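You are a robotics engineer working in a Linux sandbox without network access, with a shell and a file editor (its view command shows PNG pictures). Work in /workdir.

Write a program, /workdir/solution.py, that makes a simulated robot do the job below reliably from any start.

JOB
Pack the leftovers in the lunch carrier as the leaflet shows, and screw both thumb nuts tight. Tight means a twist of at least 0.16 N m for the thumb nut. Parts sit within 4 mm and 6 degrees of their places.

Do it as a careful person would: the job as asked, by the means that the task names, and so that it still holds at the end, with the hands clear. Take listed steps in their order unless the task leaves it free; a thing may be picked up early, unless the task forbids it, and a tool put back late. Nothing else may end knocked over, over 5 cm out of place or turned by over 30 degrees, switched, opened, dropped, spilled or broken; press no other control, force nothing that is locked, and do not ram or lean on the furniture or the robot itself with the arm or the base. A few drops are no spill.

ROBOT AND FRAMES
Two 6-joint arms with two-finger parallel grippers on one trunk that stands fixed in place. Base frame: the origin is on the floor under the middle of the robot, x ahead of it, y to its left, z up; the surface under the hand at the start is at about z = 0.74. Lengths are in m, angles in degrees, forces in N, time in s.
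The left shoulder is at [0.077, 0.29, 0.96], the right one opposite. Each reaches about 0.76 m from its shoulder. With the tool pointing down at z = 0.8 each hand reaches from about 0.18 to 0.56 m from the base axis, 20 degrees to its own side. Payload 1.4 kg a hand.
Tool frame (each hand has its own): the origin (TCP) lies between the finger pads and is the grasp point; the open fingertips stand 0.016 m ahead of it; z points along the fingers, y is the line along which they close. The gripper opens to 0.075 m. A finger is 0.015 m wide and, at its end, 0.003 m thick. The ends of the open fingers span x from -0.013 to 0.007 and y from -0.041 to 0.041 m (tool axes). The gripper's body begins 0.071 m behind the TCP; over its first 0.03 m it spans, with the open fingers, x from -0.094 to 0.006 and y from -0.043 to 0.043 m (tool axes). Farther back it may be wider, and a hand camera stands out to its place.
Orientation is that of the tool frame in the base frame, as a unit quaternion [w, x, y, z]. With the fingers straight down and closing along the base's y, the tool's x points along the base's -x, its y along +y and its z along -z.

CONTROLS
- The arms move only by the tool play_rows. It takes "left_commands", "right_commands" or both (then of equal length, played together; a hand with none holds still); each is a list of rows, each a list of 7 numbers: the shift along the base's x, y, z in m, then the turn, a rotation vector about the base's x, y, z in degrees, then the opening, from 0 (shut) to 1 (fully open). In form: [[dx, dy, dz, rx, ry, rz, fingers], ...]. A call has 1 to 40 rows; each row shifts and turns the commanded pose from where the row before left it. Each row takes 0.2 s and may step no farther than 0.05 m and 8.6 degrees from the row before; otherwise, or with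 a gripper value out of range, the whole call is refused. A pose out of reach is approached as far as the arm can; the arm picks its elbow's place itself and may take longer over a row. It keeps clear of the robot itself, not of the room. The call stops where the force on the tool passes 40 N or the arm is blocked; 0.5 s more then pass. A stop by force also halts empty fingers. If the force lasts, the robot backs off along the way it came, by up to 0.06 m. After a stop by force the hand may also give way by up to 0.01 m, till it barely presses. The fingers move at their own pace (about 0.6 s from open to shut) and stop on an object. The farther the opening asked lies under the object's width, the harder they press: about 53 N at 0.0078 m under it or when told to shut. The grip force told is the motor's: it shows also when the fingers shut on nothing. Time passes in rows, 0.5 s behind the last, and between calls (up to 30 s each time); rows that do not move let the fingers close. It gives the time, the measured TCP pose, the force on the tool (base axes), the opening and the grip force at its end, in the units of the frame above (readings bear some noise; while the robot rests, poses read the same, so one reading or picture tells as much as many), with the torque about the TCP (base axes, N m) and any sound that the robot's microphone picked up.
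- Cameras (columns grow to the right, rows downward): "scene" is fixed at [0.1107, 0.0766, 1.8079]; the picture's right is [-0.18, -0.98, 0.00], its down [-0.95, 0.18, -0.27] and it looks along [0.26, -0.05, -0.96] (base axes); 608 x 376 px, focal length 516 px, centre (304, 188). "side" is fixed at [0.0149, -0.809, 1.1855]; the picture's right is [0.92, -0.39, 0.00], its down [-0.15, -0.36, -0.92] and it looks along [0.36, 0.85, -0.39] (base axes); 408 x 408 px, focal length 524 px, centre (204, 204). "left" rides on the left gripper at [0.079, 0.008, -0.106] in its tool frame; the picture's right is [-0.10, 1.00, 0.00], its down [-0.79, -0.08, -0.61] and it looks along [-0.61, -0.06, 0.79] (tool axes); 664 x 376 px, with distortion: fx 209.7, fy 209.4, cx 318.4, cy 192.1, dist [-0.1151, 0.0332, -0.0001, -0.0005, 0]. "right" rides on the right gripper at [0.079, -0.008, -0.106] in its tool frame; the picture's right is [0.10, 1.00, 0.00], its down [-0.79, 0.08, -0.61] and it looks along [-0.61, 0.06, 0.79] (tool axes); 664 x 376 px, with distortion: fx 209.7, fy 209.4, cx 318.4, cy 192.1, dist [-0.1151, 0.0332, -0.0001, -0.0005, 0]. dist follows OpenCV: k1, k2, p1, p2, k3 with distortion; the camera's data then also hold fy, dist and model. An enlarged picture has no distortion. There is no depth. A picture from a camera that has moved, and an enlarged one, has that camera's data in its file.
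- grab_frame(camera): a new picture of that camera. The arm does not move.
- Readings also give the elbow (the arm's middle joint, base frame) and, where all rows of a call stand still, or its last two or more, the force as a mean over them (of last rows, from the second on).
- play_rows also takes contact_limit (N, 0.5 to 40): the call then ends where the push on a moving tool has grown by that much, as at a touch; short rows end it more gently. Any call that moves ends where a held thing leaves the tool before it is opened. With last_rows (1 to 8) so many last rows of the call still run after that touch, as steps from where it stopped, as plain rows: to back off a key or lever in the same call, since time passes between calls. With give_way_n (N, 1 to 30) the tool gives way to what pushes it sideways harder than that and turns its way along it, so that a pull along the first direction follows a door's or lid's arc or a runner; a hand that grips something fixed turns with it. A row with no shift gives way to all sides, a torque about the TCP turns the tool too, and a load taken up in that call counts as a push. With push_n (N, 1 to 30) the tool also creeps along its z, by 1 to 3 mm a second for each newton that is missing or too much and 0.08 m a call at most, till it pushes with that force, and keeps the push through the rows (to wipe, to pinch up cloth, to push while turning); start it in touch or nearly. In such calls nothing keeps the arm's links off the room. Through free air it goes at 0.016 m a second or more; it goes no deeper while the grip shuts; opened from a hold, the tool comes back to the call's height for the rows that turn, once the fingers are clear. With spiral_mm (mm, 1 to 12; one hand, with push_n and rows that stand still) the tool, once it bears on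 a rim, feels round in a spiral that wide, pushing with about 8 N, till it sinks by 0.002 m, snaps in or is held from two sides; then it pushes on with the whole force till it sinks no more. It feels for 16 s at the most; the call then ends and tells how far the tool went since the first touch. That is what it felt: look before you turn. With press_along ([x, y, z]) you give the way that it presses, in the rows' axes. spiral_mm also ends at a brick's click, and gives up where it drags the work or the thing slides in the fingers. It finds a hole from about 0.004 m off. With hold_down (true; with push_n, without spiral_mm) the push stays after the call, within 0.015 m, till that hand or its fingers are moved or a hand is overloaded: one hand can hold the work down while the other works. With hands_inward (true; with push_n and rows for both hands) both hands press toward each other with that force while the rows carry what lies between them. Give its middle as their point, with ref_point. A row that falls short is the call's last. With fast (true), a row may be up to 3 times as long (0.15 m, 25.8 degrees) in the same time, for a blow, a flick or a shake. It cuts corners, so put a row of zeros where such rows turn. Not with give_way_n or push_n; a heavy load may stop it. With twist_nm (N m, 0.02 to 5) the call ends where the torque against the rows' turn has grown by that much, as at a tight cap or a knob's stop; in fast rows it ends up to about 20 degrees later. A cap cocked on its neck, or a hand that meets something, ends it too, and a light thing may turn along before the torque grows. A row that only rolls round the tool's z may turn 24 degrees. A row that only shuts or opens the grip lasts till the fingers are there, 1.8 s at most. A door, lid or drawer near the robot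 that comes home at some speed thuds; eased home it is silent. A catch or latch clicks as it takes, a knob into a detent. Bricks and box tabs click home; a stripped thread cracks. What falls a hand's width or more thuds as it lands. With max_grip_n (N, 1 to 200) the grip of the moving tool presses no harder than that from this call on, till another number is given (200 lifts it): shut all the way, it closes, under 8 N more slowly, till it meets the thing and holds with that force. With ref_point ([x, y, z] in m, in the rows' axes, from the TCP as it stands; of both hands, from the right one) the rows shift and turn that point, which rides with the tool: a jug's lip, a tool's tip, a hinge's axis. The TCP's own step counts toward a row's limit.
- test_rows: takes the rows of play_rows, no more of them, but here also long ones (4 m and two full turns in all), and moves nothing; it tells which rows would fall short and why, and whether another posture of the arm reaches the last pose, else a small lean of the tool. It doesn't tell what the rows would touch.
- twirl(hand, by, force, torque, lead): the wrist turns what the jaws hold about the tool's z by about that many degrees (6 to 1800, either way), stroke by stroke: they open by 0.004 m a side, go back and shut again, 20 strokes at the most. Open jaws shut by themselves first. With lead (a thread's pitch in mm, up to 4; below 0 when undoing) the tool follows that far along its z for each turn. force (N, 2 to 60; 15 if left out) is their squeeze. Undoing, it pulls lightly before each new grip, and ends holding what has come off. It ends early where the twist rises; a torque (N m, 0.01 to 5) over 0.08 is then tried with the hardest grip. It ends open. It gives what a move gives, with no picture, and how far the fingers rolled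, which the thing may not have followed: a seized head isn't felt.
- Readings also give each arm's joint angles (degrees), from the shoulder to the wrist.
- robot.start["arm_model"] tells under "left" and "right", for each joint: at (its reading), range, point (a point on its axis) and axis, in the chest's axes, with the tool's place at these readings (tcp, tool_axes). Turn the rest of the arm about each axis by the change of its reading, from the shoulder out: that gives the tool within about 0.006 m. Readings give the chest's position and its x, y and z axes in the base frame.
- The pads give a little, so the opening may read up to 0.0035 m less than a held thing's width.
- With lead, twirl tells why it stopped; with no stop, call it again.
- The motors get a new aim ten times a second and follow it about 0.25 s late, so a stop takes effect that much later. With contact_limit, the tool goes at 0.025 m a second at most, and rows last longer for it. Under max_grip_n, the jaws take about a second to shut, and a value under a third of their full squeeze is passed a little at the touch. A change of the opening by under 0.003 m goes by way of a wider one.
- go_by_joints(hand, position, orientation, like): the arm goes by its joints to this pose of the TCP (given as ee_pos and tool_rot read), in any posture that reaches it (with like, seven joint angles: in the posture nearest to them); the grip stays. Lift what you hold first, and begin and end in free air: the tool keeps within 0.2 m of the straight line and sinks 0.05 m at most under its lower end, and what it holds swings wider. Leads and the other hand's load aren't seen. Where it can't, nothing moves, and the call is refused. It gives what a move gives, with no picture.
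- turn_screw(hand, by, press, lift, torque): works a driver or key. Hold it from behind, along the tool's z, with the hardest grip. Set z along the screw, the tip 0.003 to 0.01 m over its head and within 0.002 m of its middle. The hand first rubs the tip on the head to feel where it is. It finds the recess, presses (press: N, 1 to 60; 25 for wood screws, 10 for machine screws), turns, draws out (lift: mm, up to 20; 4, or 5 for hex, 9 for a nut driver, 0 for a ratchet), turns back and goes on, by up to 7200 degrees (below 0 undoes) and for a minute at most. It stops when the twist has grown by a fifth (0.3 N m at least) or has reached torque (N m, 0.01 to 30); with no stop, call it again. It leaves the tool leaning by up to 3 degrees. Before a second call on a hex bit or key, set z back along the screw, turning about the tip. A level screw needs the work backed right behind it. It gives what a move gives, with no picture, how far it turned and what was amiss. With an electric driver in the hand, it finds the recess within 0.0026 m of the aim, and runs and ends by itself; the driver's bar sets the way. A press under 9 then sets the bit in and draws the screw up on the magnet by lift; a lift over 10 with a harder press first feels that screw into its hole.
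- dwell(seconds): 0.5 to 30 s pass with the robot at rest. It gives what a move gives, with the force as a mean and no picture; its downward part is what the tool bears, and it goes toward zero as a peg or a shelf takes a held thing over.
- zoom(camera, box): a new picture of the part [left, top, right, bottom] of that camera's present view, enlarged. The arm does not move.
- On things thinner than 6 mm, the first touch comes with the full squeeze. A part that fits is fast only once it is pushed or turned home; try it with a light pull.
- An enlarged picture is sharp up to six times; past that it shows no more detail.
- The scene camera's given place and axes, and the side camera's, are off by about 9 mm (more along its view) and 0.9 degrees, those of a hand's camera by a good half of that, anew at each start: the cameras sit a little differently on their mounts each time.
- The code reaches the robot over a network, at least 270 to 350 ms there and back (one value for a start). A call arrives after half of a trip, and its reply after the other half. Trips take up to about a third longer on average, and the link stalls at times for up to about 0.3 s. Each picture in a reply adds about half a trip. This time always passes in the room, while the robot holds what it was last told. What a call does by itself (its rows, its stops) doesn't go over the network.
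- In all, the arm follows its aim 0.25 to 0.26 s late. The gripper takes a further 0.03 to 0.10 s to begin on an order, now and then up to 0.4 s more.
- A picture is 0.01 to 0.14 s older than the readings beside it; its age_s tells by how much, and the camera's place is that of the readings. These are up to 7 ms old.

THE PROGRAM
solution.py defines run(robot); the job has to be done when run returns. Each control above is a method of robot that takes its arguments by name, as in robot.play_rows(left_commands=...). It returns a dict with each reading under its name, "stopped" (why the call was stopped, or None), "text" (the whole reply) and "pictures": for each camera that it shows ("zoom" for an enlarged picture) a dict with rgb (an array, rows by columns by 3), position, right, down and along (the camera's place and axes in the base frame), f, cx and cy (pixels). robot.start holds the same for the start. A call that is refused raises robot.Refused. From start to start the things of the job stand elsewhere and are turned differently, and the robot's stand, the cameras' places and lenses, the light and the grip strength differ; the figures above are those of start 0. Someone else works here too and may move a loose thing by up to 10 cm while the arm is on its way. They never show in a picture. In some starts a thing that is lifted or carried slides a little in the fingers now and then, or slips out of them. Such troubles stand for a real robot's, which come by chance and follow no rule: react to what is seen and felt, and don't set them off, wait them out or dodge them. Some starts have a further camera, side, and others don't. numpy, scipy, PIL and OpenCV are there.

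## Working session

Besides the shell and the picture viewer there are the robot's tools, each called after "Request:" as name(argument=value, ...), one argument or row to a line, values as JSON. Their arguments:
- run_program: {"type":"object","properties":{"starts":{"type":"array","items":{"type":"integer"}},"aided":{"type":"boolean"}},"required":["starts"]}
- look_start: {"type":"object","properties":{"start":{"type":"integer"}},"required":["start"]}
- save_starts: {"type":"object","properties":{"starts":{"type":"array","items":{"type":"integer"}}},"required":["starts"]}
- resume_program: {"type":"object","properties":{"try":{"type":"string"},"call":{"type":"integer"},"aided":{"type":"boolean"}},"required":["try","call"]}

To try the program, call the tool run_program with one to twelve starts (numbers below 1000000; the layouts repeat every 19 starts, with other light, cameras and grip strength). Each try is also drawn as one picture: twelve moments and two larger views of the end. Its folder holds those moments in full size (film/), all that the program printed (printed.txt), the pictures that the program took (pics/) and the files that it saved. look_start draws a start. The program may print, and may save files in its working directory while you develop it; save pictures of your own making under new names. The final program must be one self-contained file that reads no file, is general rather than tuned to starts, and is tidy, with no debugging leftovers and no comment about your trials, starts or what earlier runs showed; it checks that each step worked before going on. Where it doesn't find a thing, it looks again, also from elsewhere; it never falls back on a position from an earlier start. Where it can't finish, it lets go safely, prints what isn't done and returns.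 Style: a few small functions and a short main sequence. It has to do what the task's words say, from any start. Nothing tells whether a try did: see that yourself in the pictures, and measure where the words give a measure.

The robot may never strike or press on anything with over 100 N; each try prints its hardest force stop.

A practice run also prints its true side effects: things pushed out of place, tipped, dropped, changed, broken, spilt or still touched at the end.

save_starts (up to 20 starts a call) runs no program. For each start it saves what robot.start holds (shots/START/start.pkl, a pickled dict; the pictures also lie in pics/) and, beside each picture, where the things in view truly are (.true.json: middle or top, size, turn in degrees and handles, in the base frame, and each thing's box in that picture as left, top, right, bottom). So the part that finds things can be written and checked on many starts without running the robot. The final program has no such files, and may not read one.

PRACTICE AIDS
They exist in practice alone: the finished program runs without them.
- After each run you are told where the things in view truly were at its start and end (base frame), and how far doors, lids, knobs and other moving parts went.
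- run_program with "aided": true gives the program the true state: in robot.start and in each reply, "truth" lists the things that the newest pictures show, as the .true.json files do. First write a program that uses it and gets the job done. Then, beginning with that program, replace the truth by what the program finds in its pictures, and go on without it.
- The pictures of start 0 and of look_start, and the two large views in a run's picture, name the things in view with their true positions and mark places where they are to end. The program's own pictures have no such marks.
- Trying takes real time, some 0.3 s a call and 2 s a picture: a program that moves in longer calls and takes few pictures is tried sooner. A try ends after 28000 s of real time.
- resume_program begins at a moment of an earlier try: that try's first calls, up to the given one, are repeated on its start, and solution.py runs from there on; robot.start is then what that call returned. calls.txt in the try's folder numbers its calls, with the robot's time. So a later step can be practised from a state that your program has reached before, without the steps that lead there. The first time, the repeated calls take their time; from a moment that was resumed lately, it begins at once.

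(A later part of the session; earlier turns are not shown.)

Request:
run_program(
  starts=[39,50,44,45,57,60,65,66,67,68,72,74],
  aided=true,
)

```text
start 39: the program ran to its end; ended at 1531 s after 464 calls; force stops 0; side effects: none; picture: runs/025_start39/film.png
truly, at the start (base frame, m): carrier frame middle [0.473, -0.009, 0.821], turned -91.0 degrees; fried rice tier middle [0.395, 0.365, 0.762], turned 178.0 degrees; chicken tier middle [0.482, 0.165, 0.762], turned -88.0 degrees; broccoli tier middle [0.35, 0.222, 0.762], turned -80.0 degrees; inner lid middle [0.329, -0.159, 0.747], turned -89.0 degrees; inner lid middle [0.446, -0.327, 0.747], turned -178.0 degrees; carrier cover middle [0.48, -0.184, 0.762], turned -86.0 degrees; thumb nut middle [0.376, 0.073, 0.748], turned 74.0 degrees; thumb nut middle [0.351, 0.001, 0.748], turned -106.0 degrees; carrier leaflet middle [0.613, -0.024, 0.888], turned -91.0 degrees
truly, at the end (base frame, m): carrier frame middle [0.472, -0.01, 0.821], turned -96.0 degrees; fried rice tier middle [0.472, -0.009, 0.771], turned 84.0 degrees; chicken tier middle [0.472, -0.009, 0.817], turned -96.0 degrees; broccoli tier middle [0.472, -0.009, 0.862], turned -96.0 degrees; inner lid middle [0.472, -0.01, 0.788], turned 176.0 degrees; inner lid middle [0.472, -0.01, 0.833], turned -169.0 degrees; carrier cover middle [0.472, -0.01, 0.906], turned -96.0 degrees; thumb nut middle [0.478, 0.05, 0.897], turned 98.0 degrees; thumb nut middle [0.465, -0.07, 0.896], turned -64.0 degrees; short log middle [0.404, -0.63, 0.754], turned -3.0 degrees; window log middle [0.334, -0.76, 0.754], turned -92.0 degrees; door log middle [0.394, -0.76, 0.754], turned -87.0 degrees; window log middle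 [0.459, -0.76, 0.754], turned -88.0 degrees
464 Done.

start 50: the program ran to its end; ended at 1434 s after 463 calls; force stops 0; side effects: none; picture: runs/025_start50/film.png
truly, at the start (base frame, m): carrier frame middle [0.464, 0.09, 0.821], turned -90.0 degrees; fried rice tier middle [0.478, 0.448, 0.762], turned 72.0 degrees; chicken tier middle [0.482, 0.265, 0.762], turned -88.0 degrees; broccoli tier middle [0.351, 0.277, 0.762], turned -98.0 degrees; inner lid middle [0.344, -0.087, 0.747], turned -88.0 degrees; inner lid middle [0.372, -0.285, 0.747], turned 105.0 degrees; carrier cover middle [0.472, -0.071, 0.762], turned -90.0 degrees; thumb nut middle [0.302, 0.166, 0.748], turned -65.0 degrees; thumb nut middle [0.604, -0.183, 0.748], turned 156.0 degrees; carrier leaflet middle [0.61, 0.087, 0.888], turned -90.0 degrees
truly, at the end (base frame, m): carrier frame middle [0.402, 0.053, 0.821], turned -103.0 degrees; fried rice tier middle [0.401, 0.053, 0.771], turned -103.0 degrees; chicken tier middle [0.401, 0.052, 0.817], turned -103.0 degrees; broccoli tier middle [0.401, 0.053, 0.862], turned 77.0 degrees; inner lid middle [0.402, 0.053, 0.788], turned -84.0 degrees; inner lid middle [0.402, 0.051, 0.833], turned 152.0 degrees; carrier cover middle [0.402, 0.052, 0.906], turned -103.0 degrees; thumb nut middle [0.388, -0.006, 0.897], turned -61.0 degrees; thumb nut middle [0.415, 0.111, 0.896], turned -164.0 degrees; window log middle [0.334, -0.66, 0.754], turned -92.0 degrees; short log middle [0.404, -0.53, 0.754], turned -3.0 degrees; door log middle [0.394, -0.66, 0.754], turned -87.0 degrees; window log middle [0.459, -0.66, 0.754], turned -88.0 degrees
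463 Done.

start 44: the program ran to its end; ended at 1852 s after 587 calls; force stops 0; side effects: none; picture: runs/025_start44/film.png
truly, at the start (base frame, m): carrier frame middle [0.514, -0.01, 0.821], turned -90.0 degrees; fried rice tier middle [0.566, 0.338, 0.762], turned 12.0 degrees; chicken tier middle [0.529, 0.182, 0.762], turned -96.0 degrees; broccoli tier middle [0.396, 0.161, 0.762], turned -98.0 degrees; inner lid middle [0.391, -0.198, 0.747], turned -103.0 degrees; inner lid middle [0.406, -0.378, 0.747], turned 88.0 degrees; carrier cover middle [0.528, -0.193, 0.762], turned -86.0 degrees; thumb nut middle [0.359, 0.023, 0.748], turned -106.0 degrees; thumb nut middle [0.406, 0.01, 0.748], turned 103.0 degrees; carrier leaflet middle [0.658, -0.01, 0.888], turned -90.0 degrees
truly, at the end (base frame, m): carrier frame middle [0.515, -0.008, 0.821], turned -97.0 degrees; fried rice tier middle [0.514, -0.009, 0.771], turned -97.0 degrees; chicken tier middle [0.514, -0.008, 0.817], turned -97.0 degrees; broccoli tier middle [0.515, -0.008, 0.862], turned -97.0 degrees; inner lid middle [0.514, -0.009, 0.788], turned -83.0 degrees; inner lid middle [0.515, -0.007, 0.833], turned 136.0 degrees; carrier cover middle [0.514, -0.009, 0.906], turned -97.0 degrees; thumb nut middle [0.522, 0.052, 0.896], turned -59.0 degrees; thumb nut middle [0.507, -0.067, 0.897], turned 88.0 degrees; short log middle [0.454, -0.63, 0.754], turned -3.0 degrees; window log middle [0.384, -0.76, 0.754], turned -92.0 degrees; door log middle [0.444, -0.76, 0.754], turned -87.0 degrees
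149 Trouble: the lid is not where it was
587 Done.

start 45: the program ran to its end; ended at 1582 s after 501 calls; force stops 0; side effects: none; picture: runs/025_start45/film.png
truly, at the start (base frame, m): carrier frame middle [0.493, 0.05, 0.821], turned -90.0 degrees; fried rice tier middle [0.471, 0.408, 0.762], turned 163.0 degrees; chicken tier middle [0.53, 0.244, 0.762], turned -91.0 degrees; broccoli tier middle [0.379, 0.226, 0.762], turned -168.0 degrees; inner lid middle [0.381, -0.164, 0.747], turned 140.0 degrees; inner lid middle [0.395, -0.336, 0.747], turned -128.0 degrees; carrier cover middle [0.521, -0.139, 0.762], turned -85.0 degrees; thumb nut middle [0.359, 0.054, 0.748], turned -28.0 degrees; thumb nut middle [0.38, -0.032, 0.748], turned 34.0 degrees; carrier leaflet middle [0.658, 0.04, 0.888], turned -90.0 degrees
truly, at the end (base frame, m): carrier frame middle [0.467, 0.031, 0.821], turned -102.0 degrees; fried rice tier middle [0.468, 0.031, 0.771], turned 78.0 degrees; chicken tier middle [0.467, 0.031, 0.817], turned -102.0 degrees; broccoli tier middle [0.467, 0.031, 0.862], turned 78.0 degrees; inner lid middle [0.468, 0.031, 0.788], turned -172.0 degrees; inner lid middle [0.466, 0.031, 0.833], turned -129.0 degrees; carrier cover middle [0.467, 0.03, 0.906], turned -102.0 degrees; thumb nut middle [0.48, 0.09, 0.896], turned 90.0 degrees; thumb nut middle [0.455, -0.028, 0.897], turned 40.0 degrees; window log middle [0.384, -0.71, 0.754], turned -92.0 degrees; short log middle [0.454, -0.58, 0.754], turned -3.0 degrees; door log middle [0.444, -0.71, 0.754], turned -87.0 degrees
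147 Trouble: the lid is not where it was
501 Done.

start 57: the program ran to its end; ended at 1400 s after 416 calls; force stops 0; side effects: none; picture: runs/025_start57/film.png
truly, at the start (base frame, m): carrier frame middle [0.464, -0.01, 0.821], turned -90.0 degrees; fried rice tier middle [0.415, 0.344, 0.762], turned -118.0 degrees; chicken tier middle [0.481, 0.159, 0.762], turned -85.0 degrees; broccoli tier middle [0.354, 0.155, 0.762], turned -96.0 degrees; inner lid middle [0.329, -0.133, 0.747], turned -153.0 degrees; inner lid middle [0.435, -0.341, 0.747], turned -47.0 degrees; carrier cover middle [0.468, -0.17, 0.762], turned -93.0 degrees; thumb nut middle [0.315, 0.007, 0.748], turned -41.0 degrees; thumb nut middle [0.372, 0.045, 0.748], turned -174.0 degrees; carrier leaflet middle [0.613, -0.014, 0.888], turned -89.0 degrees
truly, at the end (base frame, m): carrier frame middle [0.463, -0.004, 0.821], turned -101.0 degrees; fried rice tier middle [0.463, -0.005, 0.771], turned 79.0 degrees; chicken tier middle [0.462, -0.005, 0.817], turned -101.0 degrees; broccoli tier middle [0.462, -0.005, 0.862], turned -101.0 degrees; inner lid middle [0.463, -0.005, 0.788], turned 106.0 degrees; inner lid middle [0.461, -0.005, 0.833], turned -43.0 degrees; carrier cover middle [0.462, -0.004, 0.906], turned -101.0 degrees; thumb nut middle [0.474, 0.054, 0.896], turned 28.0 degrees; thumb nut middle [0.451, -0.063, 0.897], turned -171.0 degrees; short log middle [0.404, -0.63, 0.754], turned -3.0 degrees; window log middle [0.334, -0.76, 0.754], turned -92.0 degrees; door log middle [0.394, -0.76, 0.754], turned -87.0 degrees; window log middle [0.459, -0.76, 0.754], turned -88.0 degrees
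416 Done.

start 60: the program ran to its end; ended at 1597 s after 493 calls; force stops 0; side effects: none; picture: runs/025_start60/film.png
truly, at the start (base frame, m): carrier frame middle [0.514, 0.09, 0.821], turned -90.0 degrees; fried rice tier middle [0.518, 0.449, 0.762], turned -19.0 degrees; chicken tier middle [0.527, 0.288, 0.762], turned -89.0 degrees; broccoli tier middle [0.395, 0.252, 0.762], turned -96.0 degrees; inner lid middle [0.386, -0.035, 0.747], turned -93.0 degrees; inner lid middle [0.497, -0.272, 0.747], turned 105.0 degrees; carrier cover middle [0.532, -0.088, 0.762], turned -86.0 degrees; thumb nut middle [0.393, 0.406, 0.748], turned -94.0 degrees; thumb nut middle [0.405, -0.162, 0.748], turned -19.0 degrees; carrier leaflet middle [0.658, 0.09, 0.888], turned -90.0 degrees
truly, at the end (base frame, m): carrier frame middle [0.419, -0.001, 0.821], turned -103.0 degrees; fried rice tier middle [0.419, 0.0, 0.771], turned -102.0 degrees; chicken tier middle [0.419, 0.0, 0.817], turned -103.0 degrees; broccoli tier middle [0.419, 0.0, 0.862], turned -103.0 degrees; inner lid middle [0.419, -0.001, 0.788], turned -90.0 degrees; inner lid middle [0.419, -0.001, 0.833], turned 108.0 degrees; carrier cover middle [0.42, -0.001, 0.906], turned -103.0 degrees; thumb nut middle [0.405, -0.059, 0.896], turned -49.0 degrees; thumb nut middle [0.432, 0.058, 0.897], turned -63.0 degrees; window log middle [0.384, -0.66, 0.754], turned -92.0 degrees; short log middle [0.454, -0.53, 0.754], turned -3.0 degrees; door log middle [0.444, -0.66, 0.754], turned -87.0 degrees; window log middle [0.509, -0.66, 0.754], turned -88.0 degrees
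493 Done.

start 65: the program ran to its end; ended at 1544 s after 490 calls; force stops 0; side effects: none; picture: runs/025_start65/film.png
truly, at the start (base frame, m): carrier frame middle [0.464, -0.01, 0.821], turned -90.0 degrees; fried rice tier middle [0.491, 0.37, 0.762], turned -25.0 degrees; chicken tier middle [0.485, 0.164, 0.762], turned -91.0 degrees; broccoli tier middle [0.349, 0.171, 0.762], turned -99.0 degrees; inner lid middle [0.345, -0.161, 0.747], turned -80.0 degrees; inner lid middle [0.497, -0.375, 0.747], turned 76.0 degrees; carrier cover middle [0.474, -0.18, 0.762], turned -90.0 degrees; thumb nut middle [0.321, 0.053, 0.748], turned -35.0 degrees; thumb nut middle [0.358, -0.044, 0.748], turned -30.0 degrees; carrier leaflet middle [0.611, 0.061, 0.888], turned -90.0 degrees
truly, at the end (base frame, m): carrier frame middle [0.464, -0.005, 0.821], turned -102.0 degrees; fried rice tier middle [0.464, -0.006, 0.771], turned -102.0 degrees; chicken tier middle [0.464, -0.005, 0.817], turned -102.0 degrees; broccoli tier middle [0.464, -0.005, 0.862], turned -102.0 degrees; inner lid middle [0.463, -0.006, 0.788], turned -62.0 degrees; inner lid middle [0.463, -0.005, 0.833], turned 78.0 degrees; carrier cover middle [0.464, -0.006, 0.906], turned -102.0 degrees; thumb nut middle [0.477, 0.053, 0.896], turned 23.0 degrees; thumb nut middle [0.452, -0.064, 0.897], turned -72.0 degrees; short log middle [0.404, -0.63, 0.754], turned -3.0 degrees; window log middle [0.334, -0.76, 0.754], turned -92.0 degrees; door log middle [0.394, -0.76, 0.754], turned -87.0 degrees; window log middle [0.459, -0.76, 0.754], turned -88.0 degrees
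490 Done.

start 66: the program ran to its end; ended at 1950 s after 600 calls; force stops 0; side effects: none; picture: runs/025_start66/film.png
truly, at the start (base frame, m): carrier frame middle [0.521, -0.01, 0.821], turned -87.0 degrees; fried rice tier middle [0.5, 0.369, 0.762], turned 180.0 degrees; chicken tier middle [0.529, 0.175, 0.762], turned -85.0 degrees; broccoli tier middle [0.389, 0.162, 0.762], turned -99.0 degrees; inner lid middle [0.377, -0.135, 0.747], turned 92.0 degrees; inner lid middle [0.444, -0.397, 0.747], turned -49.0 degrees; carrier cover middle [0.532, -0.221, 0.762], turned -89.0 degrees; thumb nut middle [0.382, 0.058, 0.748], turned 176.0 degrees; thumb nut middle [0.418, -0.018, 0.748], turned 60.0 degrees; carrier leaflet middle [0.663, -0.039, 0.888], turned -89.0 degrees
truly, at the end (base frame, m): carrier frame middle [0.468, 0.002, 0.821], turned -104.0 degrees; fried rice tier middle [0.468, 0.002, 0.771], turned 76.0 degrees; chicken tier middle [0.468, 0.003, 0.817], turned -104.0 degrees; broccoli tier middle [0.468, 0.002, 0.862], turned -104.0 degrees; inner lid middle [0.468, 0.002, 0.788], turned 107.0 degrees; inner lid middle [0.468, 0.003, 0.833], turned -48.0 degrees; carrier cover middle [0.468, 0.002, 0.906], turned -104.0 degrees; thumb nut middle [0.483, 0.06, 0.896], turned 137.0 degrees; thumb nut middle [0.454, -0.056, 0.897], turned 84.0 degrees; short log middle [0.454, -0.63, 0.754], turned -3.0 degrees; window log middle [0.384, -0.76, 0.754], turned -92.0 degrees; door log middle [0.444, -0.76, 0.754], turned -87.0 degrees
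66 Trouble: the red tier slipped
359 Trouble: the fingers missed the nut
373 Trouble: the fingers missed the nut
388 Trouble: the left arm was stopped: stopped in row 7 (left hand): the arm was blocked (forearm on something outside); the commanded pose is now the measured one
600 Done.

start 67: the program ran to its end; ended at 1340 s after 406 calls; force stops 0; side effects: none; picture: runs/025_start67/film.png
truly, at the start (base frame, m): carrier frame middle [0.46, 0.004, 0.821], turned -89.0 degrees; fried rice tier middle [0.515, 0.378, 0.762], turned 32.0 degrees; chicken tier middle [0.456, 0.208, 0.762], turned -87.0 degrees; broccoli tier middle [0.301, 0.25, 0.762], turned 93.0 degrees; inner lid middle [0.358, -0.155, 0.747], turned -93.0 degrees; inner lid middle [0.364, -0.353, 0.747], turned 2.0 degrees; carrier cover middle [0.482, -0.188, 0.762], turned -86.0 degrees; thumb nut middle [0.366, 0.403, 0.748], turned 49.0 degrees; thumb nut middle [0.302, -0.043, 0.748], turned 14.0 degrees; carrier leaflet middle [0.608, -0.01, 0.888], turned -90.0 degrees
truly, at the end (base frame, m): carrier frame middle [0.457, 0.007, 0.821], turned -94.0 degrees; fried rice tier middle [0.458, 0.007, 0.771], turned -94.0 degrees; chicken tier middle [0.458, 0.006, 0.817], turned -94.0 degrees; broccoli tier middle [0.457, 0.007, 0.862], turned 86.0 degrees; inner lid middle [0.458, 0.006, 0.788], turned -68.0 degrees; inner lid middle [0.457, 0.005, 0.833], turned 72.0 degrees; carrier cover middle [0.457, 0.006, 0.906], turned -94.0 degrees; thumb nut middle [0.461, 0.067, 0.896], turned 92.0 degrees; thumb nut middle [0.454, -0.053, 0.897], turned -39.0 degrees; short log middle [0.404, -0.63, 0.754], turned -3.0 degrees; window log middle [0.334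, -0.76, 0.754], turned -92.0 degrees; door log middle [0.394, -0.76, 0.754], turned -87.0 degrees; window log middle [0.459, -0.76, 0.754], turned -88.0 degrees
406 Done.

start 68: the program ran to its end; ended at 958 s after 366 calls; force stops 0; side effects: none; picture: runs/025_start68/film.png
truly, at the start (base frame, m): carrier frame middle [0.526, 0.026, 0.821], turned -89.0 degrees; fried rice tier middle [0.456, 0.392, 0.762], turned 13.0 degrees; chicken tier middle [0.532, 0.215, 0.762], turned -88.0 degrees; broccoli tier middle [0.409, 0.225, 0.762], turned -93.0 degrees; inner lid middle [0.386, -0.066, 0.747], turned -82.0 degrees; inner lid middle [0.402, -0.241, 0.747], turned -84.0 degrees; carrier cover middle [0.529, -0.169, 0.762], turned 96.0 degrees; thumb nut middle [0.432, 0.043, 0.748], turned 62.0 degrees; thumb nut middle [0.412, 0.108, 0.748], turned 5.0 degrees; carrier leaflet middle [0.664, 0.041, 0.888], turned -91.0 degrees
truly, at the end (base frame, m): carrier frame middle [0.49, -0.003, 0.821], turned -93.0 degrees; fried rice tier middle [0.49, -0.003, 0.772], turned -93.0 degrees; chicken tier middle [0.475, 0.198, 0.785], turned -83.0 degrees; broccoli tier middle [0.397, 0.221, 0.762], turned -92.0 degrees; inner lid middle [0.49, -0.004, 0.788], turned -70.0 degrees; inner lid middle [0.402, -0.241, 0.747], turned -84.0 degrees; carrier cover middle [0.529, -0.169, 0.762], turned 96.0 degrees; thumb nut middle [0.393, 0.036, 0.748], turned 61.0 degrees; thumb nut middle [0.412, 0.108, 0.748], turned 5.0 degrees; window log middle [0.384, -0.71, 0.754], turned -92.0 degrees; short log middle [0.454, -0.58, 0.754], turned -3.0 degrees; door log middle [0.444, -0.71, 0.754], turned -87.0 degrees
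148 Trouble: the left arm was stopped: stopped in row 1 (left hand): the held thing left the tool; the commanded pose is now the measured one
182 Trouble: the yellow tier is not where it was
216 Trouble: the yellow tier is not where it was
250 Trouble: the yellow tier is not where it was
292 Trouble: the fingers missed the yellow tier
327 Trouble: the yellow tier is not where it was
364 Trouble: the yellow tier is not where it was
366 Not done: packing the yellow tier, packing the lid, packing the green tier, packing the cover, putting on a nut, putting on a nut, running nut 1 down, tightening nut 2, tightening nut 1, tightening nut 2

start 72: the program ran to its end; ended at 1505 s after 445 calls; force stops 0; side effects: none; picture: runs/025_start72/film.png
truly, at the start (base frame, m): carrier frame middle [0.464, -0.01, 0.821], turned -90.0 degrees; fried rice tier middle [0.366, 0.362, 0.762], turned -59.0 degrees; chicken tier middle [0.482, 0.165, 0.762], turned -88.0 degrees; broccoli tier middle [0.33, 0.162, 0.762], turned 47.0 degrees; inner lid middle [0.332, -0.057, 0.747], turned -158.0 degrees; inner lid middle [0.393, -0.363, 0.747], turned -34.0 degrees; carrier cover middle [0.475, -0.187, 0.762], turned -91.0 degrees; thumb nut middle [0.53, 0.316, 0.748], turned 24.0 degrees; thumb nut middle [0.383, -0.188, 0.748], turned -35.0 degrees; carrier leaflet middle [0.608, -0.01, 0.888], turned -90.0 degrees
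truly, at the end (base frame, m): carrier frame middle [0.461, -0.008, 0.821], turned -96.0 degrees; fried rice tier middle [0.461, -0.009, 0.771], turned -96.0 degrees; chicken tier middle [0.461, -0.009, 0.817], turned -96.0 degrees; broccoli tier middle [0.461, -0.008, 0.862], turned -97.0 degrees; inner lid middle [0.461, -0.009, 0.788], turned 74.0 degrees; inner lid middle [0.461, -0.009, 0.833], turned 20.0 degrees; carrier cover middle [0.461, -0.009, 0.906], turned -96.0 degrees; thumb nut middle [0.468, 0.051, 0.896], turned 53.0 degrees; thumb nut middle [0.455, -0.068, 0.897], turned 48.0 degrees; short log middle [0.404, -0.63, 0.754], turned -3.0 degrees; window log middle [0.334, -0.76, 0.754], turned -92.0 degrees; door log middle [0.394, -0.76, 0.754], turned -87.0 degrees; window log middle [0.459, -0.76, 0.754], turned -88.0 degrees
53 Trouble: the lid is not where it was
445 Done.

start 74: the program ran to its end; ended at 1551 s after 460 calls; force stops 0; side effects: none; picture: runs/025_start74/film.png
truly, at the start (base frame, m): carrier frame middle [0.514, 0.04, 0.821], turned -90.0 degrees; fried rice tier middle [0.506, 0.386, 0.762], turned -170.0 degrees; chicken tier middle [0.532, 0.234, 0.762], turned -93.0 degrees; broccoli tier middle [0.39, 0.201, 0.762], turned -92.0 degrees; inner lid middle [0.4, -0.134, 0.747], turned -15.0 degrees; inner lid middle [0.548, -0.284, 0.747], turned -77.0 degrees; carrier cover middle [0.527, -0.141, 0.762], turned -91.0 degrees; thumb nut middle [0.374, 0.023, 0.748], turned 166.0 degrees; thumb nut middle [0.361, -0.226, 0.748], turned -37.0 degrees; carrier leaflet middle [0.658, 0.04, 0.888], turned -90.0 degrees
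truly, at the end (base frame, m): carrier frame middle [0.474, 0.018, 0.821], turned -101.0 degrees; fried rice tier middle [0.474, 0.018, 0.771], turned 79.0 degrees; chicken tier middle [0.474, 0.018, 0.817], turned -101.0 degrees; broccoli tier middle [0.474, 0.018, 0.862], turned -101.0 degrees; inner lid middle [0.473, 0.017, 0.788], turned 18.0 degrees; inner lid middle [0.473, 0.018, 0.833], turned -74.0 degrees; carrier cover middle [0.474, 0.017, 0.906], turned -101.0 degrees; thumb nut middle [0.463, -0.041, 0.897], turned -115.0 degrees; thumb nut middle [0.486, 0.077, 0.896], turned 41.0 degrees; window log middle [0.384, -0.71, 0.754], turned -92.0 degrees; short log middle [0.454, -0.58, 0.754], turned -3.0 degrees; door log middle [0.444, -0.71, 0.754], turned -87.0 degrees
460 Done.
```

```bash
cd /workdir; ls runs | tail -15; ls runs/025_start68; awk '{n=($1=="##"||$1=="!")?$2:$1} n+0>=125 && n+0<=190' runs/025_start68/notes.txt | cut -c1-220
```

```text
024_start52
024_start54
024_start56
025_start39
025_start44
025_start45
025_start50
025_start57
025_start60
025_start65
025_start66
025_start67
025_start68
025_start72
025_start74
calls.txt
film
film.png
log.pkl
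notes.txt
pics
printed.txt
solution.py
126  344s lower     err   5.0  -4.9   9.1 r -1.3 -1.2  0.2 m 60 63 | z 0.791 t 2 xy [ 5 -4] y -70 est 0.7917 t 2.0 w 16.4
130  353s align     err  -0.8  -0.4   0.0 r  0.1  0.2 -0.1 m 54 54 67 | z 0.802 t 0 xy [-2  1] y -70 est 0.8015 t 0.2 w 16.4
132  358s lower     err   0.1   0.9  -1.0 r -0.1 -0.3 -0.0 m 65 65 | z 0.781 t 1 xy [0 1] y -70 est 0.7815 t 0.6 w 16.4
136  366s released  err  -0.8   0.3  -1.0 r  0.2  0.3  0.2 m 74 65 | z 0.782 t 0 xy [ 0 -1] y -70 est 0.7815 t 0.2 w 40.5
## 136 pack yellow tier 
143  388s at grip   err  -0.3   1.3   0.6 r -0.2 -0.1  0.1 m 77 77 | z 0.740 t 0 xy [ 42 218] y -88 est 0.7399 t 0.1 w 22.1
146  391s lifted    err  -0.3   0.1   0.3 r -0.6 -0.1 -0.9 m 75 | z 0.761 t 1 xy [ 42 217] y -90 est 0.7619 t 0.5 w 4.6
  ! 148 play_rows stopped in row 1 (left hand): the held thing left the tool; the commanded pose is now the measured one []
148 Trouble: the left arm was stopped: stopped in row 1 (left hand): the held thing left the tool; the commanded pose is now the measured one
182 Trouble: the yellow tier is not where it was
```

```bash
cd /workdir/src; wc -l *.py; cat a_geo.py b_see.py
```

```text
  175 a_geo.py
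  203 b_see.py
  232 c_arm.py
  132 d_find.py
   80 e_plan.py
  367 f_job.py
   12 g_main.py
    1 x0.py
   13 x1.py
   16 x2.py
   22 x3.py
   42 x4.py
   16 x5.py
   27 x6.py
   27 x7.py
   57 x8.py
   81 z_dev.py
   11 z_resume.py
   24 z_wrap.py
 1538 total
"""Packs a three-tier lunch carrier and screws its two thumb nuts tight.

The outlines of the parts are fitted to the camera pictures. Each part is taken to its seat under the eye of the
hand camera, and the nuts are turned stroke by stroke till they bear the twist."""
import copy
import itertools
from contextlib import suppress
from dataclasses import dataclass, replace

import cv2
import numpy as np
from numpy.linalg import inv, norm
from scipy.ndimage import maximum_filter
from scipy.signal import fftconvolve
from scipy.spatial.transform import Rotation

DEG = np.pi / 180
TABLE = 0.74
ROD_X, ROD_TOP, ABOVE_RODS, LID_PLUG = 0.06, 0.163, 0.178, 0.012


class Trouble(Exception):
    """A step did not work."""


# Poses are 4 x 4 matrices.

def pose(place=(0, 0, 0), turn=(0, 0, 0)):
    T = np.eye(4)
    T[:3, :3] = cv2.Rodrigues(np.array(turn, float))[0]
    T[:3, 3] = place
    return T


def turn_of(T):
    return Rotation.from_matrix(T[:3, :3]).as_rotvec()


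def yaw_of(T):
    return np.arctan2(T[1, 0], T[0, 0])


def spin(yaw):
    return pose(turn=[0, 0, yaw])


def raised(T, height):
    return pose([0, 0, height]) @ T


def apply(T, points):
    return np.asarray(points, float) @ T[:3, :3].T + T[:3, 3]


def adjoint(T):
    R = T[:3, :3]
    return np.block([[R, np.cross(T[:3, 3], R.T).T], [np.zeros((3, 3)), R]])


def box(xs, ys, zs):
    return np.array(list(itertools.product(xs, ys, zs)))


def grip_at(place, heading, lean):
    """The tool pose with the fingertips at this place, pointing down and leaning toward the heading (degrees)."""
    return pose(place, [0, 0, heading * DEG]) @ pose(turn=[0, np.pi - lean * DEG, 0]) @ pose([0.001, 0, -0.009])


def spread(shift, turn):
    """Standard deviations of a pose, from millimetres and degrees."""
    return np.r_[np.ones(3) * shift / 1000, np.ones(3) * turn * DEG]


# The parts are made of cylinders, with the foot at z = 0 and the ears along x.

class Cylinder:
    """A round or oval solid; rings are further edges on its top."""

    def __init__(self, radius, low, high, at=pose(), rings=(), foot=True):
        self.radius, self.low, self.high, self.at = np.ones(2) * radius, low, high, at
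        circles = [(self.radius, high)] + [(self.radius, low)] * foot + [(np.ones(2) * r, high) for r in rings]
        self.circles = [self.circle(r, z) for r, z in circles]

    @staticmethod
    def circle(r, z):
        a = np.linspace(0, 2 * np.pi, int(14 + 1300 * r[0]), endpoint=False)
        return np.c_[r[0] * np.cos(a), r[1] * np.sin(a), z + 0 * a]

    def moved(self, T):
        other = copy.copy(self)
        other.at = T @ self.at
        return other

    def outline(self, eye):
        """Points of the edges as seen from the eye, and beside each a second one along its edge."""
        points = list(self.circles)
        along = [np.roll(c, 1, 0) - np.roll(c, -1, 0) for c in points]
        x, y = apply(inv(self.at), eye)[:2] / self.radius
        if np.hypot(x, y) > 1.02 and self.high - self.low > 0.009:
            for a in np.arctan2(y, x) + np.arccos(1 / np.hypot(x, y)) * np.array([-1, 1]):
                z = np.arange(self.low + 0.002, self.high - 0.001, 0.003)
                points.append(np.c_[np.tile(self.radius * [np.cos(a), np.sin(a)], (len(z), 1)), z])
                along.append(np.tile([0, 0, 0.003], (len(z), 1)))
        points = np.vstack(points)
        return apply(self.at, np.stack([points, points + 0.02 * np.vstack(along)], 1))

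    def hides(self, points, eye, grow):
        """Which of the points it hides from the eye, when grown by this much."""
        p = apply(inv(self.at), points)
        d = apply(inv(self.at), eye) - p + 1e-9
        q, v = p[:, :2] / (self.radius + grow), d[:, :2] / (self.radius + grow)
        a, b = (v * v).sum(1), (q * v).sum(1)
        root = np.sqrt(np.maximum(b * b - a * ((q * q).sum(1) - 1), 0))
        t = np.sort([(self.low - grow - p[:, 2]) / d[:, 2], (self.high + grow - p[:, 2]) / d[:, 2]], axis=0)
        return np.maximum((-b - root) / a, t[0]).clip(0) < np.minimum((-b + root) / a, t[1]).clip(None, 1)

    def distance(self, points):
        p = apply(inv(self.at), points)
        side = (norm(p[:, :2] / self.radius, axis=1) - 1) * self.radius.min()
        end = np.maximum(p[:, 2] - self.high, self.low - p[:, 2])
        return np.where(end > 0, np.hypot(side.clip(0), end), side)


def pair(*size, x=ROD_X, **more):
    return [Cylinder(*size, pose([side * x, 0, 0]), **more) for side in (-1, 1)]


@dataclass(eq=False)
class Kind:
    name: str
    solids: list        # seen from above, a part is known by the top rim of the first one
    grips: list         # tool poses in the part's frame, the most wanted first
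    opening: float      # of the fingers on their way to the part
    width: float        # of the fingers when they hold it
    mass: float
    hues: tuple = None
    round: bool = False
    ears: float = 0     # height of their underside
    match: float = 0.45  # the least that counts as a sighting


def tier(name, hues):
    solids = [Cylinder(0.048, 0.0007, 0.044, rings=[0.0458])] + pair(0.0087, 0.029, 0.035, rings=[0.0046])
    grips = [grip_at([0, y, 0.036], 0, lean) for lean in (20, 30, 10, 40) for y in (-0.047, 0.047)]
    return Kind(name, solids, grips, 0.022, 0.004, 0.3, hues, ears=0.029)


RED, YELLOW, GREEN = tier('red tier', (-35, 22)), tier('yellow tier', (26, 75)), tier('green tier', (85, 175))
FRAME = Kind('frame', [Cylinder((0.073, 0.056), 0, 0.0075)] + pair(0.0029, 0.008, 0.162, foot=False),
             [grip_at([-ROD_X, 0, 0.112], heading, lean) for lean in (20, 30) for heading in (80, -80, 60, -60)],
             0.045, 0.0056, 0.87, match=0.35)
LID = Kind('lid', [Cylinder(0.048, 0.012, 0.014, rings=[0.041]), Cylinder(0.044, 0, 0.012),
                   Cylinder(0.0085, 0.012, 0.0139, foot=False)],
           [grip_at([0, 0, 0.012], 0, lean) for lean in (10, 20, 30, 0, 40)], 0.04, 0.0164, 0.06, round=True)
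COVER = Kind('cover', [Cylinder(0.048, 0, 0.0045), Cylinder(0.0074, -0.02, 0.02, pose([0, 0, 0.0363], [0, np.pi / 2, 0]))]
             + pair(0.0087, 0, 0.0055, rings=[0.0045]) + pair(0.0024, 0.0045, 0.034, x=0.023, foot=False),
             [grip_at([0, 0, 0.029], 0, lean) for lean in (10, 20, 30, 0, 40)], 0.04, 0.014, 0.1)
NUT = Kind('nut', [Cylinder(0.0127, 0.005, 0.016, rings=[0.0032])],
           [grip_at([0, 0, 0.0115 + lean / 25000], 0, lean) for lean in (0, 10, 20, 30, 40)],
           0.038, 0.024, 0.03, (20, 65), round=True, match=0.6)

# Corners of a finger in the tool frame, y counted outward from its pad, and its convex pieces.
FINGER = np.array([[0.0066, 0, 0.0145], [0.0066, 0.0025, 0.0145], [0.0066, 0.0073, -0.0122],
                   [0.0066, 0.0214, -0.0458], [-0.0057, 0, 0.0145], [-0.0353, 0.001, -0.02],
                   [-0.095, 0, -0.055], [0.0066, 0, -0.06], [0.0066, 0.027, -0.06], [-0.0057, 0.0025, 0.0145]])
FINGER_PIECES = [0, 1, 2, 4, 5, 7], [2, 3], [2, 3, 5, 6, 7, 8]


def fingers(width):
    return [(FINGER + [0, width / 2, 0]) * [1, side, 1] for side in (-1, 1)]


def finger_outline(width):
    t = np.linspace(0.05, 0.95, 12)[:, None, None] + np.array([[0], [0.01]])
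    return np.vstack([f[a] + t * (f[b] - f[a]) for f in fingers(width) for a, b in ((1, 2), (2, 3), (0, 4), (4, 5))])


# Seeing: one Kalman filter holds the poses of the parts and the errors of the arms and cameras.

def edge_field(image, blur):
    """Edges as complex numbers: the size is the contrast, the angle twice that of the gradient."""
    smooth = cv2.GaussianBlur(image, (0, 0), blur)
    g = (cv2.Sobel(smooth, -1, 1, 0) + 1j * cv2.Sobel(smooth, -1, 0, 1)) * (max(blur, 1) / 8)
    field = (g * g).sum(2)
    return (field / np.sqrt(np.abs(field) + 1e-9)).astype(np.complex64)


def soften(contrast):
    return contrast / (np.abs(contrast) + 0.04)


def sample(image, pixels):
    return cv2.remap(image, pixels.astype(np.float32), None, cv2.INTER_LINEAR)


class Picture:
    def __init__(self, data, camera):
        self.rgb, self.camera = data['rgb'], camera
        self.size = np.array(self.rgb.shape[1::-1])
        self.focal = np.array([data['f'], data.get('fy', data['f'])])
        self.centre = np.array([data['cx'], data['cy']]) - 0.5
        self.lens = data.get('dist', (0, 0))
        self.log = np.log(self.rgb.astype(np.float32) + 25)
        self.clear = np.pad(np.ones(self.size[::-1] - 6, np.uint8), 3)
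        edges = edge_field(self.log, 0.8)
        self.fields = {0: np.dstack([edges.real, edges.imag])}

    def project(self, points, view=None):
        p = apply(inv(self.camera.pose() if view is None else view), points)
        u = p[..., :2] / np.maximum(p[..., 2:], 1e-3)
        r = np.minimum((u * u).sum(-1, keepdims=True), 4)
        return u * (1 + self.lens[0] * r + self.lens[1] * r * r) * self.focal + self.centre

    def shows(self, pixels):
        x, y = np.moveaxis(np.clip(pixels, 0, self.size - 1).astype(int), -1, 0)
        return self.clear[y, x] > 0

    def contrast(self, pixels, normals, blur=0):
        """Strength of the edges across the normals (one for each row of pixels); with a blur, their share nearby."""
        if blur not in self.fields:
            softened = self.fields[0] / (norm(self.fields[0], axis=2)[..., None] + 0.04)
            self.fields[blur] = cv2.GaussianBlur(softened, (0, 0), blur)
        field, twice = sample(self.fields[blur], pixels), (normals @ [1, 1j])[:, None] ** 2
        return field[..., 0] * twice.real + field[..., 1] * twice.imag

    def nearest_edges(self, pixels, normals, reach):
        """For each pixel the offset of the likeliest edge along its normal, and a weight."""
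        steps = np.linspace(-2.5, 2.5, int(np.clip(10 * reach, 15, 61)) | 1) * reach
        e = self.contrast(pixels[:, None] + steps[:, None] * normals[:, None], normals).clip(0)
        before, here, after = e[:, :-2], e[:, 1:-1], e[:, 2:]
        bend = np.minimum(before - 2 * here + after, -1e-9)
        offsets = steps[1:-1] + (steps[1] - steps[0]) * np.clip((before - after) / bend / 2, -1, 1)
        weights = ((here >= before) & (here > after)) * soften(here) * np.exp(-0.5 * (offsets / reach) ** 2)
        return (offsets * weights ** 3).sum(1) / ((weights ** 3).sum(1) + 1e-12), weights.max(1)


class Node:
    """A pose on a parent's, with six errors in the filter."""

    def __init__(self, world, parent, local, doubt, kind=None):
        self.world, self.kind, self.solids = world, kind, kind.solids if kind else []
        self.slot = slice(len(world.x), len(world.x) + 6)
        world.x, world.P = np.pad(world.x, (0, 6)), np.pad(world.P, (0, 6))
        self.attach(parent, local, doubt)

    def __str__(self):
        return self.kind.name

    def attach(self, parent, local, doubt):
        self.parent, self.local = parent, local
        self.forget(0, doubt)

    def forget(self, keep, doubt):
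        """Keeps only a share of what is known about the errors, and adds new doubt."""
        self.world.x[self.slot] *= keep
        self.world.P[self.slot] *= keep
        self.world.P[:, self.slot] *= keep
        self.world.P[self.slot, self.slot] += np.diag(doubt ** 2)

    def offset(self):
        x = self.world.x[self.slot]
        return self.local @ pose(x[:3], x[3:])

    def pose(self):
        return self.parent.pose() @ self.offset() if self.parent else self.offset()

    def twists(self):
        return adjoint(self.pose())

    def jacobian(self):
        J = self.parent.jacobian() if self.parent else np.zeros((6, len(self.world.x)))
        J[:, self.slot] = self.twists()
        return J


class World:
    def __init__(self):
        self.x, self.P, self.bodies = np.zeros(0), np.zeros((0, 0)), []

    def visible(self, body, picture, among=None):
        """The part of the body's outline that the picture shows, in the body's frame."""
        T, eye = body.pose(), picture.camera.pose()[:3, 3]
        edges = np.vstack([solid.outline(apply(inv(T), eye)) for solid in body.solids])
        edges = edges[picture.shows(picture.project(apply(T, edges[:, 0])))]
        for other in [body] + [b for b in (self.bodies if among is None else among) if b is not body]:
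            grow, sink = (-0.0002, 0) if other is body else (0.0005, 0.004)
            back = inv(raised(other.pose(), -sink))
            for solid in other.solids:
                edges = edges[~solid.hides(apply(back @ T, edges[:, 0]), apply(back, eye), grow)]
        return edges

    def linearise(self, picture, outlines):
        """Pixels and normals of the outlines, how the errors move the pixels, and the pixels per metre."""
        view, sway, parts = picture.camera.pose(), picture.camera.jacobian(), []
        for body, edges in outlines.items():
            points = apply(body.pose(), edges)
            pixels, ahead = np.moveaxis(picture.project(points, view), 1, 0)
            normals = (ahead - pixels)[:, ::-1] * [1, -1] / (norm(ahead - pixels, axis=1)[:, None] + 1e-12)
            slope = (picture.project(points[:, :1] + 1e-5 * np.eye(3), view) - pixels[:, None]).swapaxes(1, 2) / 1e-5
            J = np.dstack([slope, np.cross(points[:, :1], slope)]) @ (body.jacobian() - sway)
            parts.append((pixels, normals, J, norm(slope[:, 0], axis=1)))
        return [np.concatenate(column) for column in zip(*parts)]

    def guesses(self, picture, outlines, within, finest):
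        """A few states that bring the outlines near edges, bred from random ones on ever sharper pictures."""
        pixels, normals, J, scale = self.linearise(picture, outlines)
        few = slice(None, None, len(pixels) // 150 + 1)
        pixels, normals, J = pixels[few], normals[few], J[few]
        variances, axes = np.linalg.eigh(self.P)
        root = axes * np.sqrt(variances.clip(1e-12))
        sway = (J @ root).reshape(-1, len(root))
        squares, ways = (a[..., :-7:-1] for a in np.linalg.eigh(sway.T @ sway / len(pixels)))
        ways = root @ ways * np.minimum(within * np.median(scale) / np.sqrt(np.abs(squares) + 1e-12), 1)
        moves = J @ ways
        sizes = np.sqrt((moves ** 2).sum(1).mean(0)) + 1e-9
        random = np.random.default_rng(0)
        z = random.normal(0, 1.4, (1500, 6))
        for blur in np.geomspace(max(sizes[0] / 2, 1.5 * finest), 1.5 * finest, 6):
            score = picture.contrast(pixels[:, None] + (moves @ z.T).swapaxes(1, 2), normals, np.ceil(blur)).mean(0)
            best = z[np.argsort(0.004 * (z * z).sum(1) * np.abs(score).max() - score)[:60]]
            z = best.repeat(12, 0) + random.normal(0, 1, (720, 6)) * np.minimum(0.8 * blur / sizes, 0.7)
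        kept = [np.zeros(6)]
        for guess in best:
            if min(norm((guess - other) * sizes) for other in kept) > 2.5 * finest:
                kept.append(guess)
        return [self.x + ways @ guess for guess in kept[:4]]

    def refine(self, picture, outlines, prior, finest):
        """Draws the outlines onto the nearest edges; gives the match, the state and its covariance."""
        for reach in np.array([3, 3, 2.5, 2, 2, 1.5, 1.5, 1, 1, 1]) * finest:
            pixels, normals, J, _ = self.linearise(picture, outlines)
            J = (J * normals[..., None]).sum(1)
            offsets, weights = picture.nearest_edges(pixels, normals, reach)
            pull = J.T * (weights / reach) ** 2 / 4
            P = np.linalg.solve(np.eye(len(prior)) + self.P @ pull @ J, self.P)
            self.x = prior + P @ pull @ (offsets + J @ (self.x - prior))
        near = pixels[:, None] + finest * np.array([[-0.5], [0], [0.5]]) * normals[:, None]
        match = soften(picture.contrast(near, normals).max(1)).mean()
        surprise = (self.x - prior) @ np.linalg.solve(self.P + 1e-12 * np.eye(len(P)), self.x - prior)
        return match - 0.002 * surprise, self.x, (P + P.T) / 2

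    def fit(self, picture, outlines, least=0.3, within=0.02):
        """Fits the outlines to the picture, keeps the result if it matches well, and gives the match (0 to 1)."""
        if sum(map(len, outlines.values())) < 15:
            return 0
        prior, results = self.x, []
        finest = max(0.0003 * np.median(self.linearise(picture, outlines)[3]), 0.8)
        for self.x in self.guesses(picture, outlines, within, finest):
            results.append(self.refine(picture, outlines, prior, finest))
        match, x, P = max(results, key=lambda result: result[0])
        self.x, self.P = (x, P) if match >= least else (prior, self.P)
        return match

    def observe(self, picture, bodies, among=None, **options):
        return self.fit(picture, {body: self.visible(body, picture, among) for body in bodies}, **options)


class Camera(Node):
    def __init__(self, world, robot, name, tool=None):
        data = robot.start['pictures'][name]
        view = pose(data['position'])
        view[:3, :3] = Rotation.from_matrix(np.c_[data['right'], data['down'], data['along']]).as_matrix()
        if tool:
            super().__init__(world, tool, inv(tool.pose()) @ view, spread(4, 0.4))
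        else:
            super().__init__(world, None, view, spread([6, 6, 10], 0.6))
        self.robot, self.name, self.whole = robot, name, Picture(data, self)

    def shoot(self, points=None):
        """A new picture, enlarged to what it has to show."""
        if points is None:
            return Picture(self.robot.grab_frame(camera=self.name)['pictures'][self.name], self)
        size = self.whole.size
        pixels = np.clip(self.whole.project(points).reshape(-1, 2), 0, size)
        half = size * np.clip((np.ptp(pixels, axis=0) / size).max() + 0.05, 0.25, 0.998) / 2
        middle = np.clip((pixels.min(0) + pixels.max(0)) / 2, half + 0.1, size - half - 0.1)
        box = np.r_[middle - half, middle + half].tolist()
        return Picture(self.robot.zoom(camera=self.name, box=box)['pictures']['zoom'], self)
```

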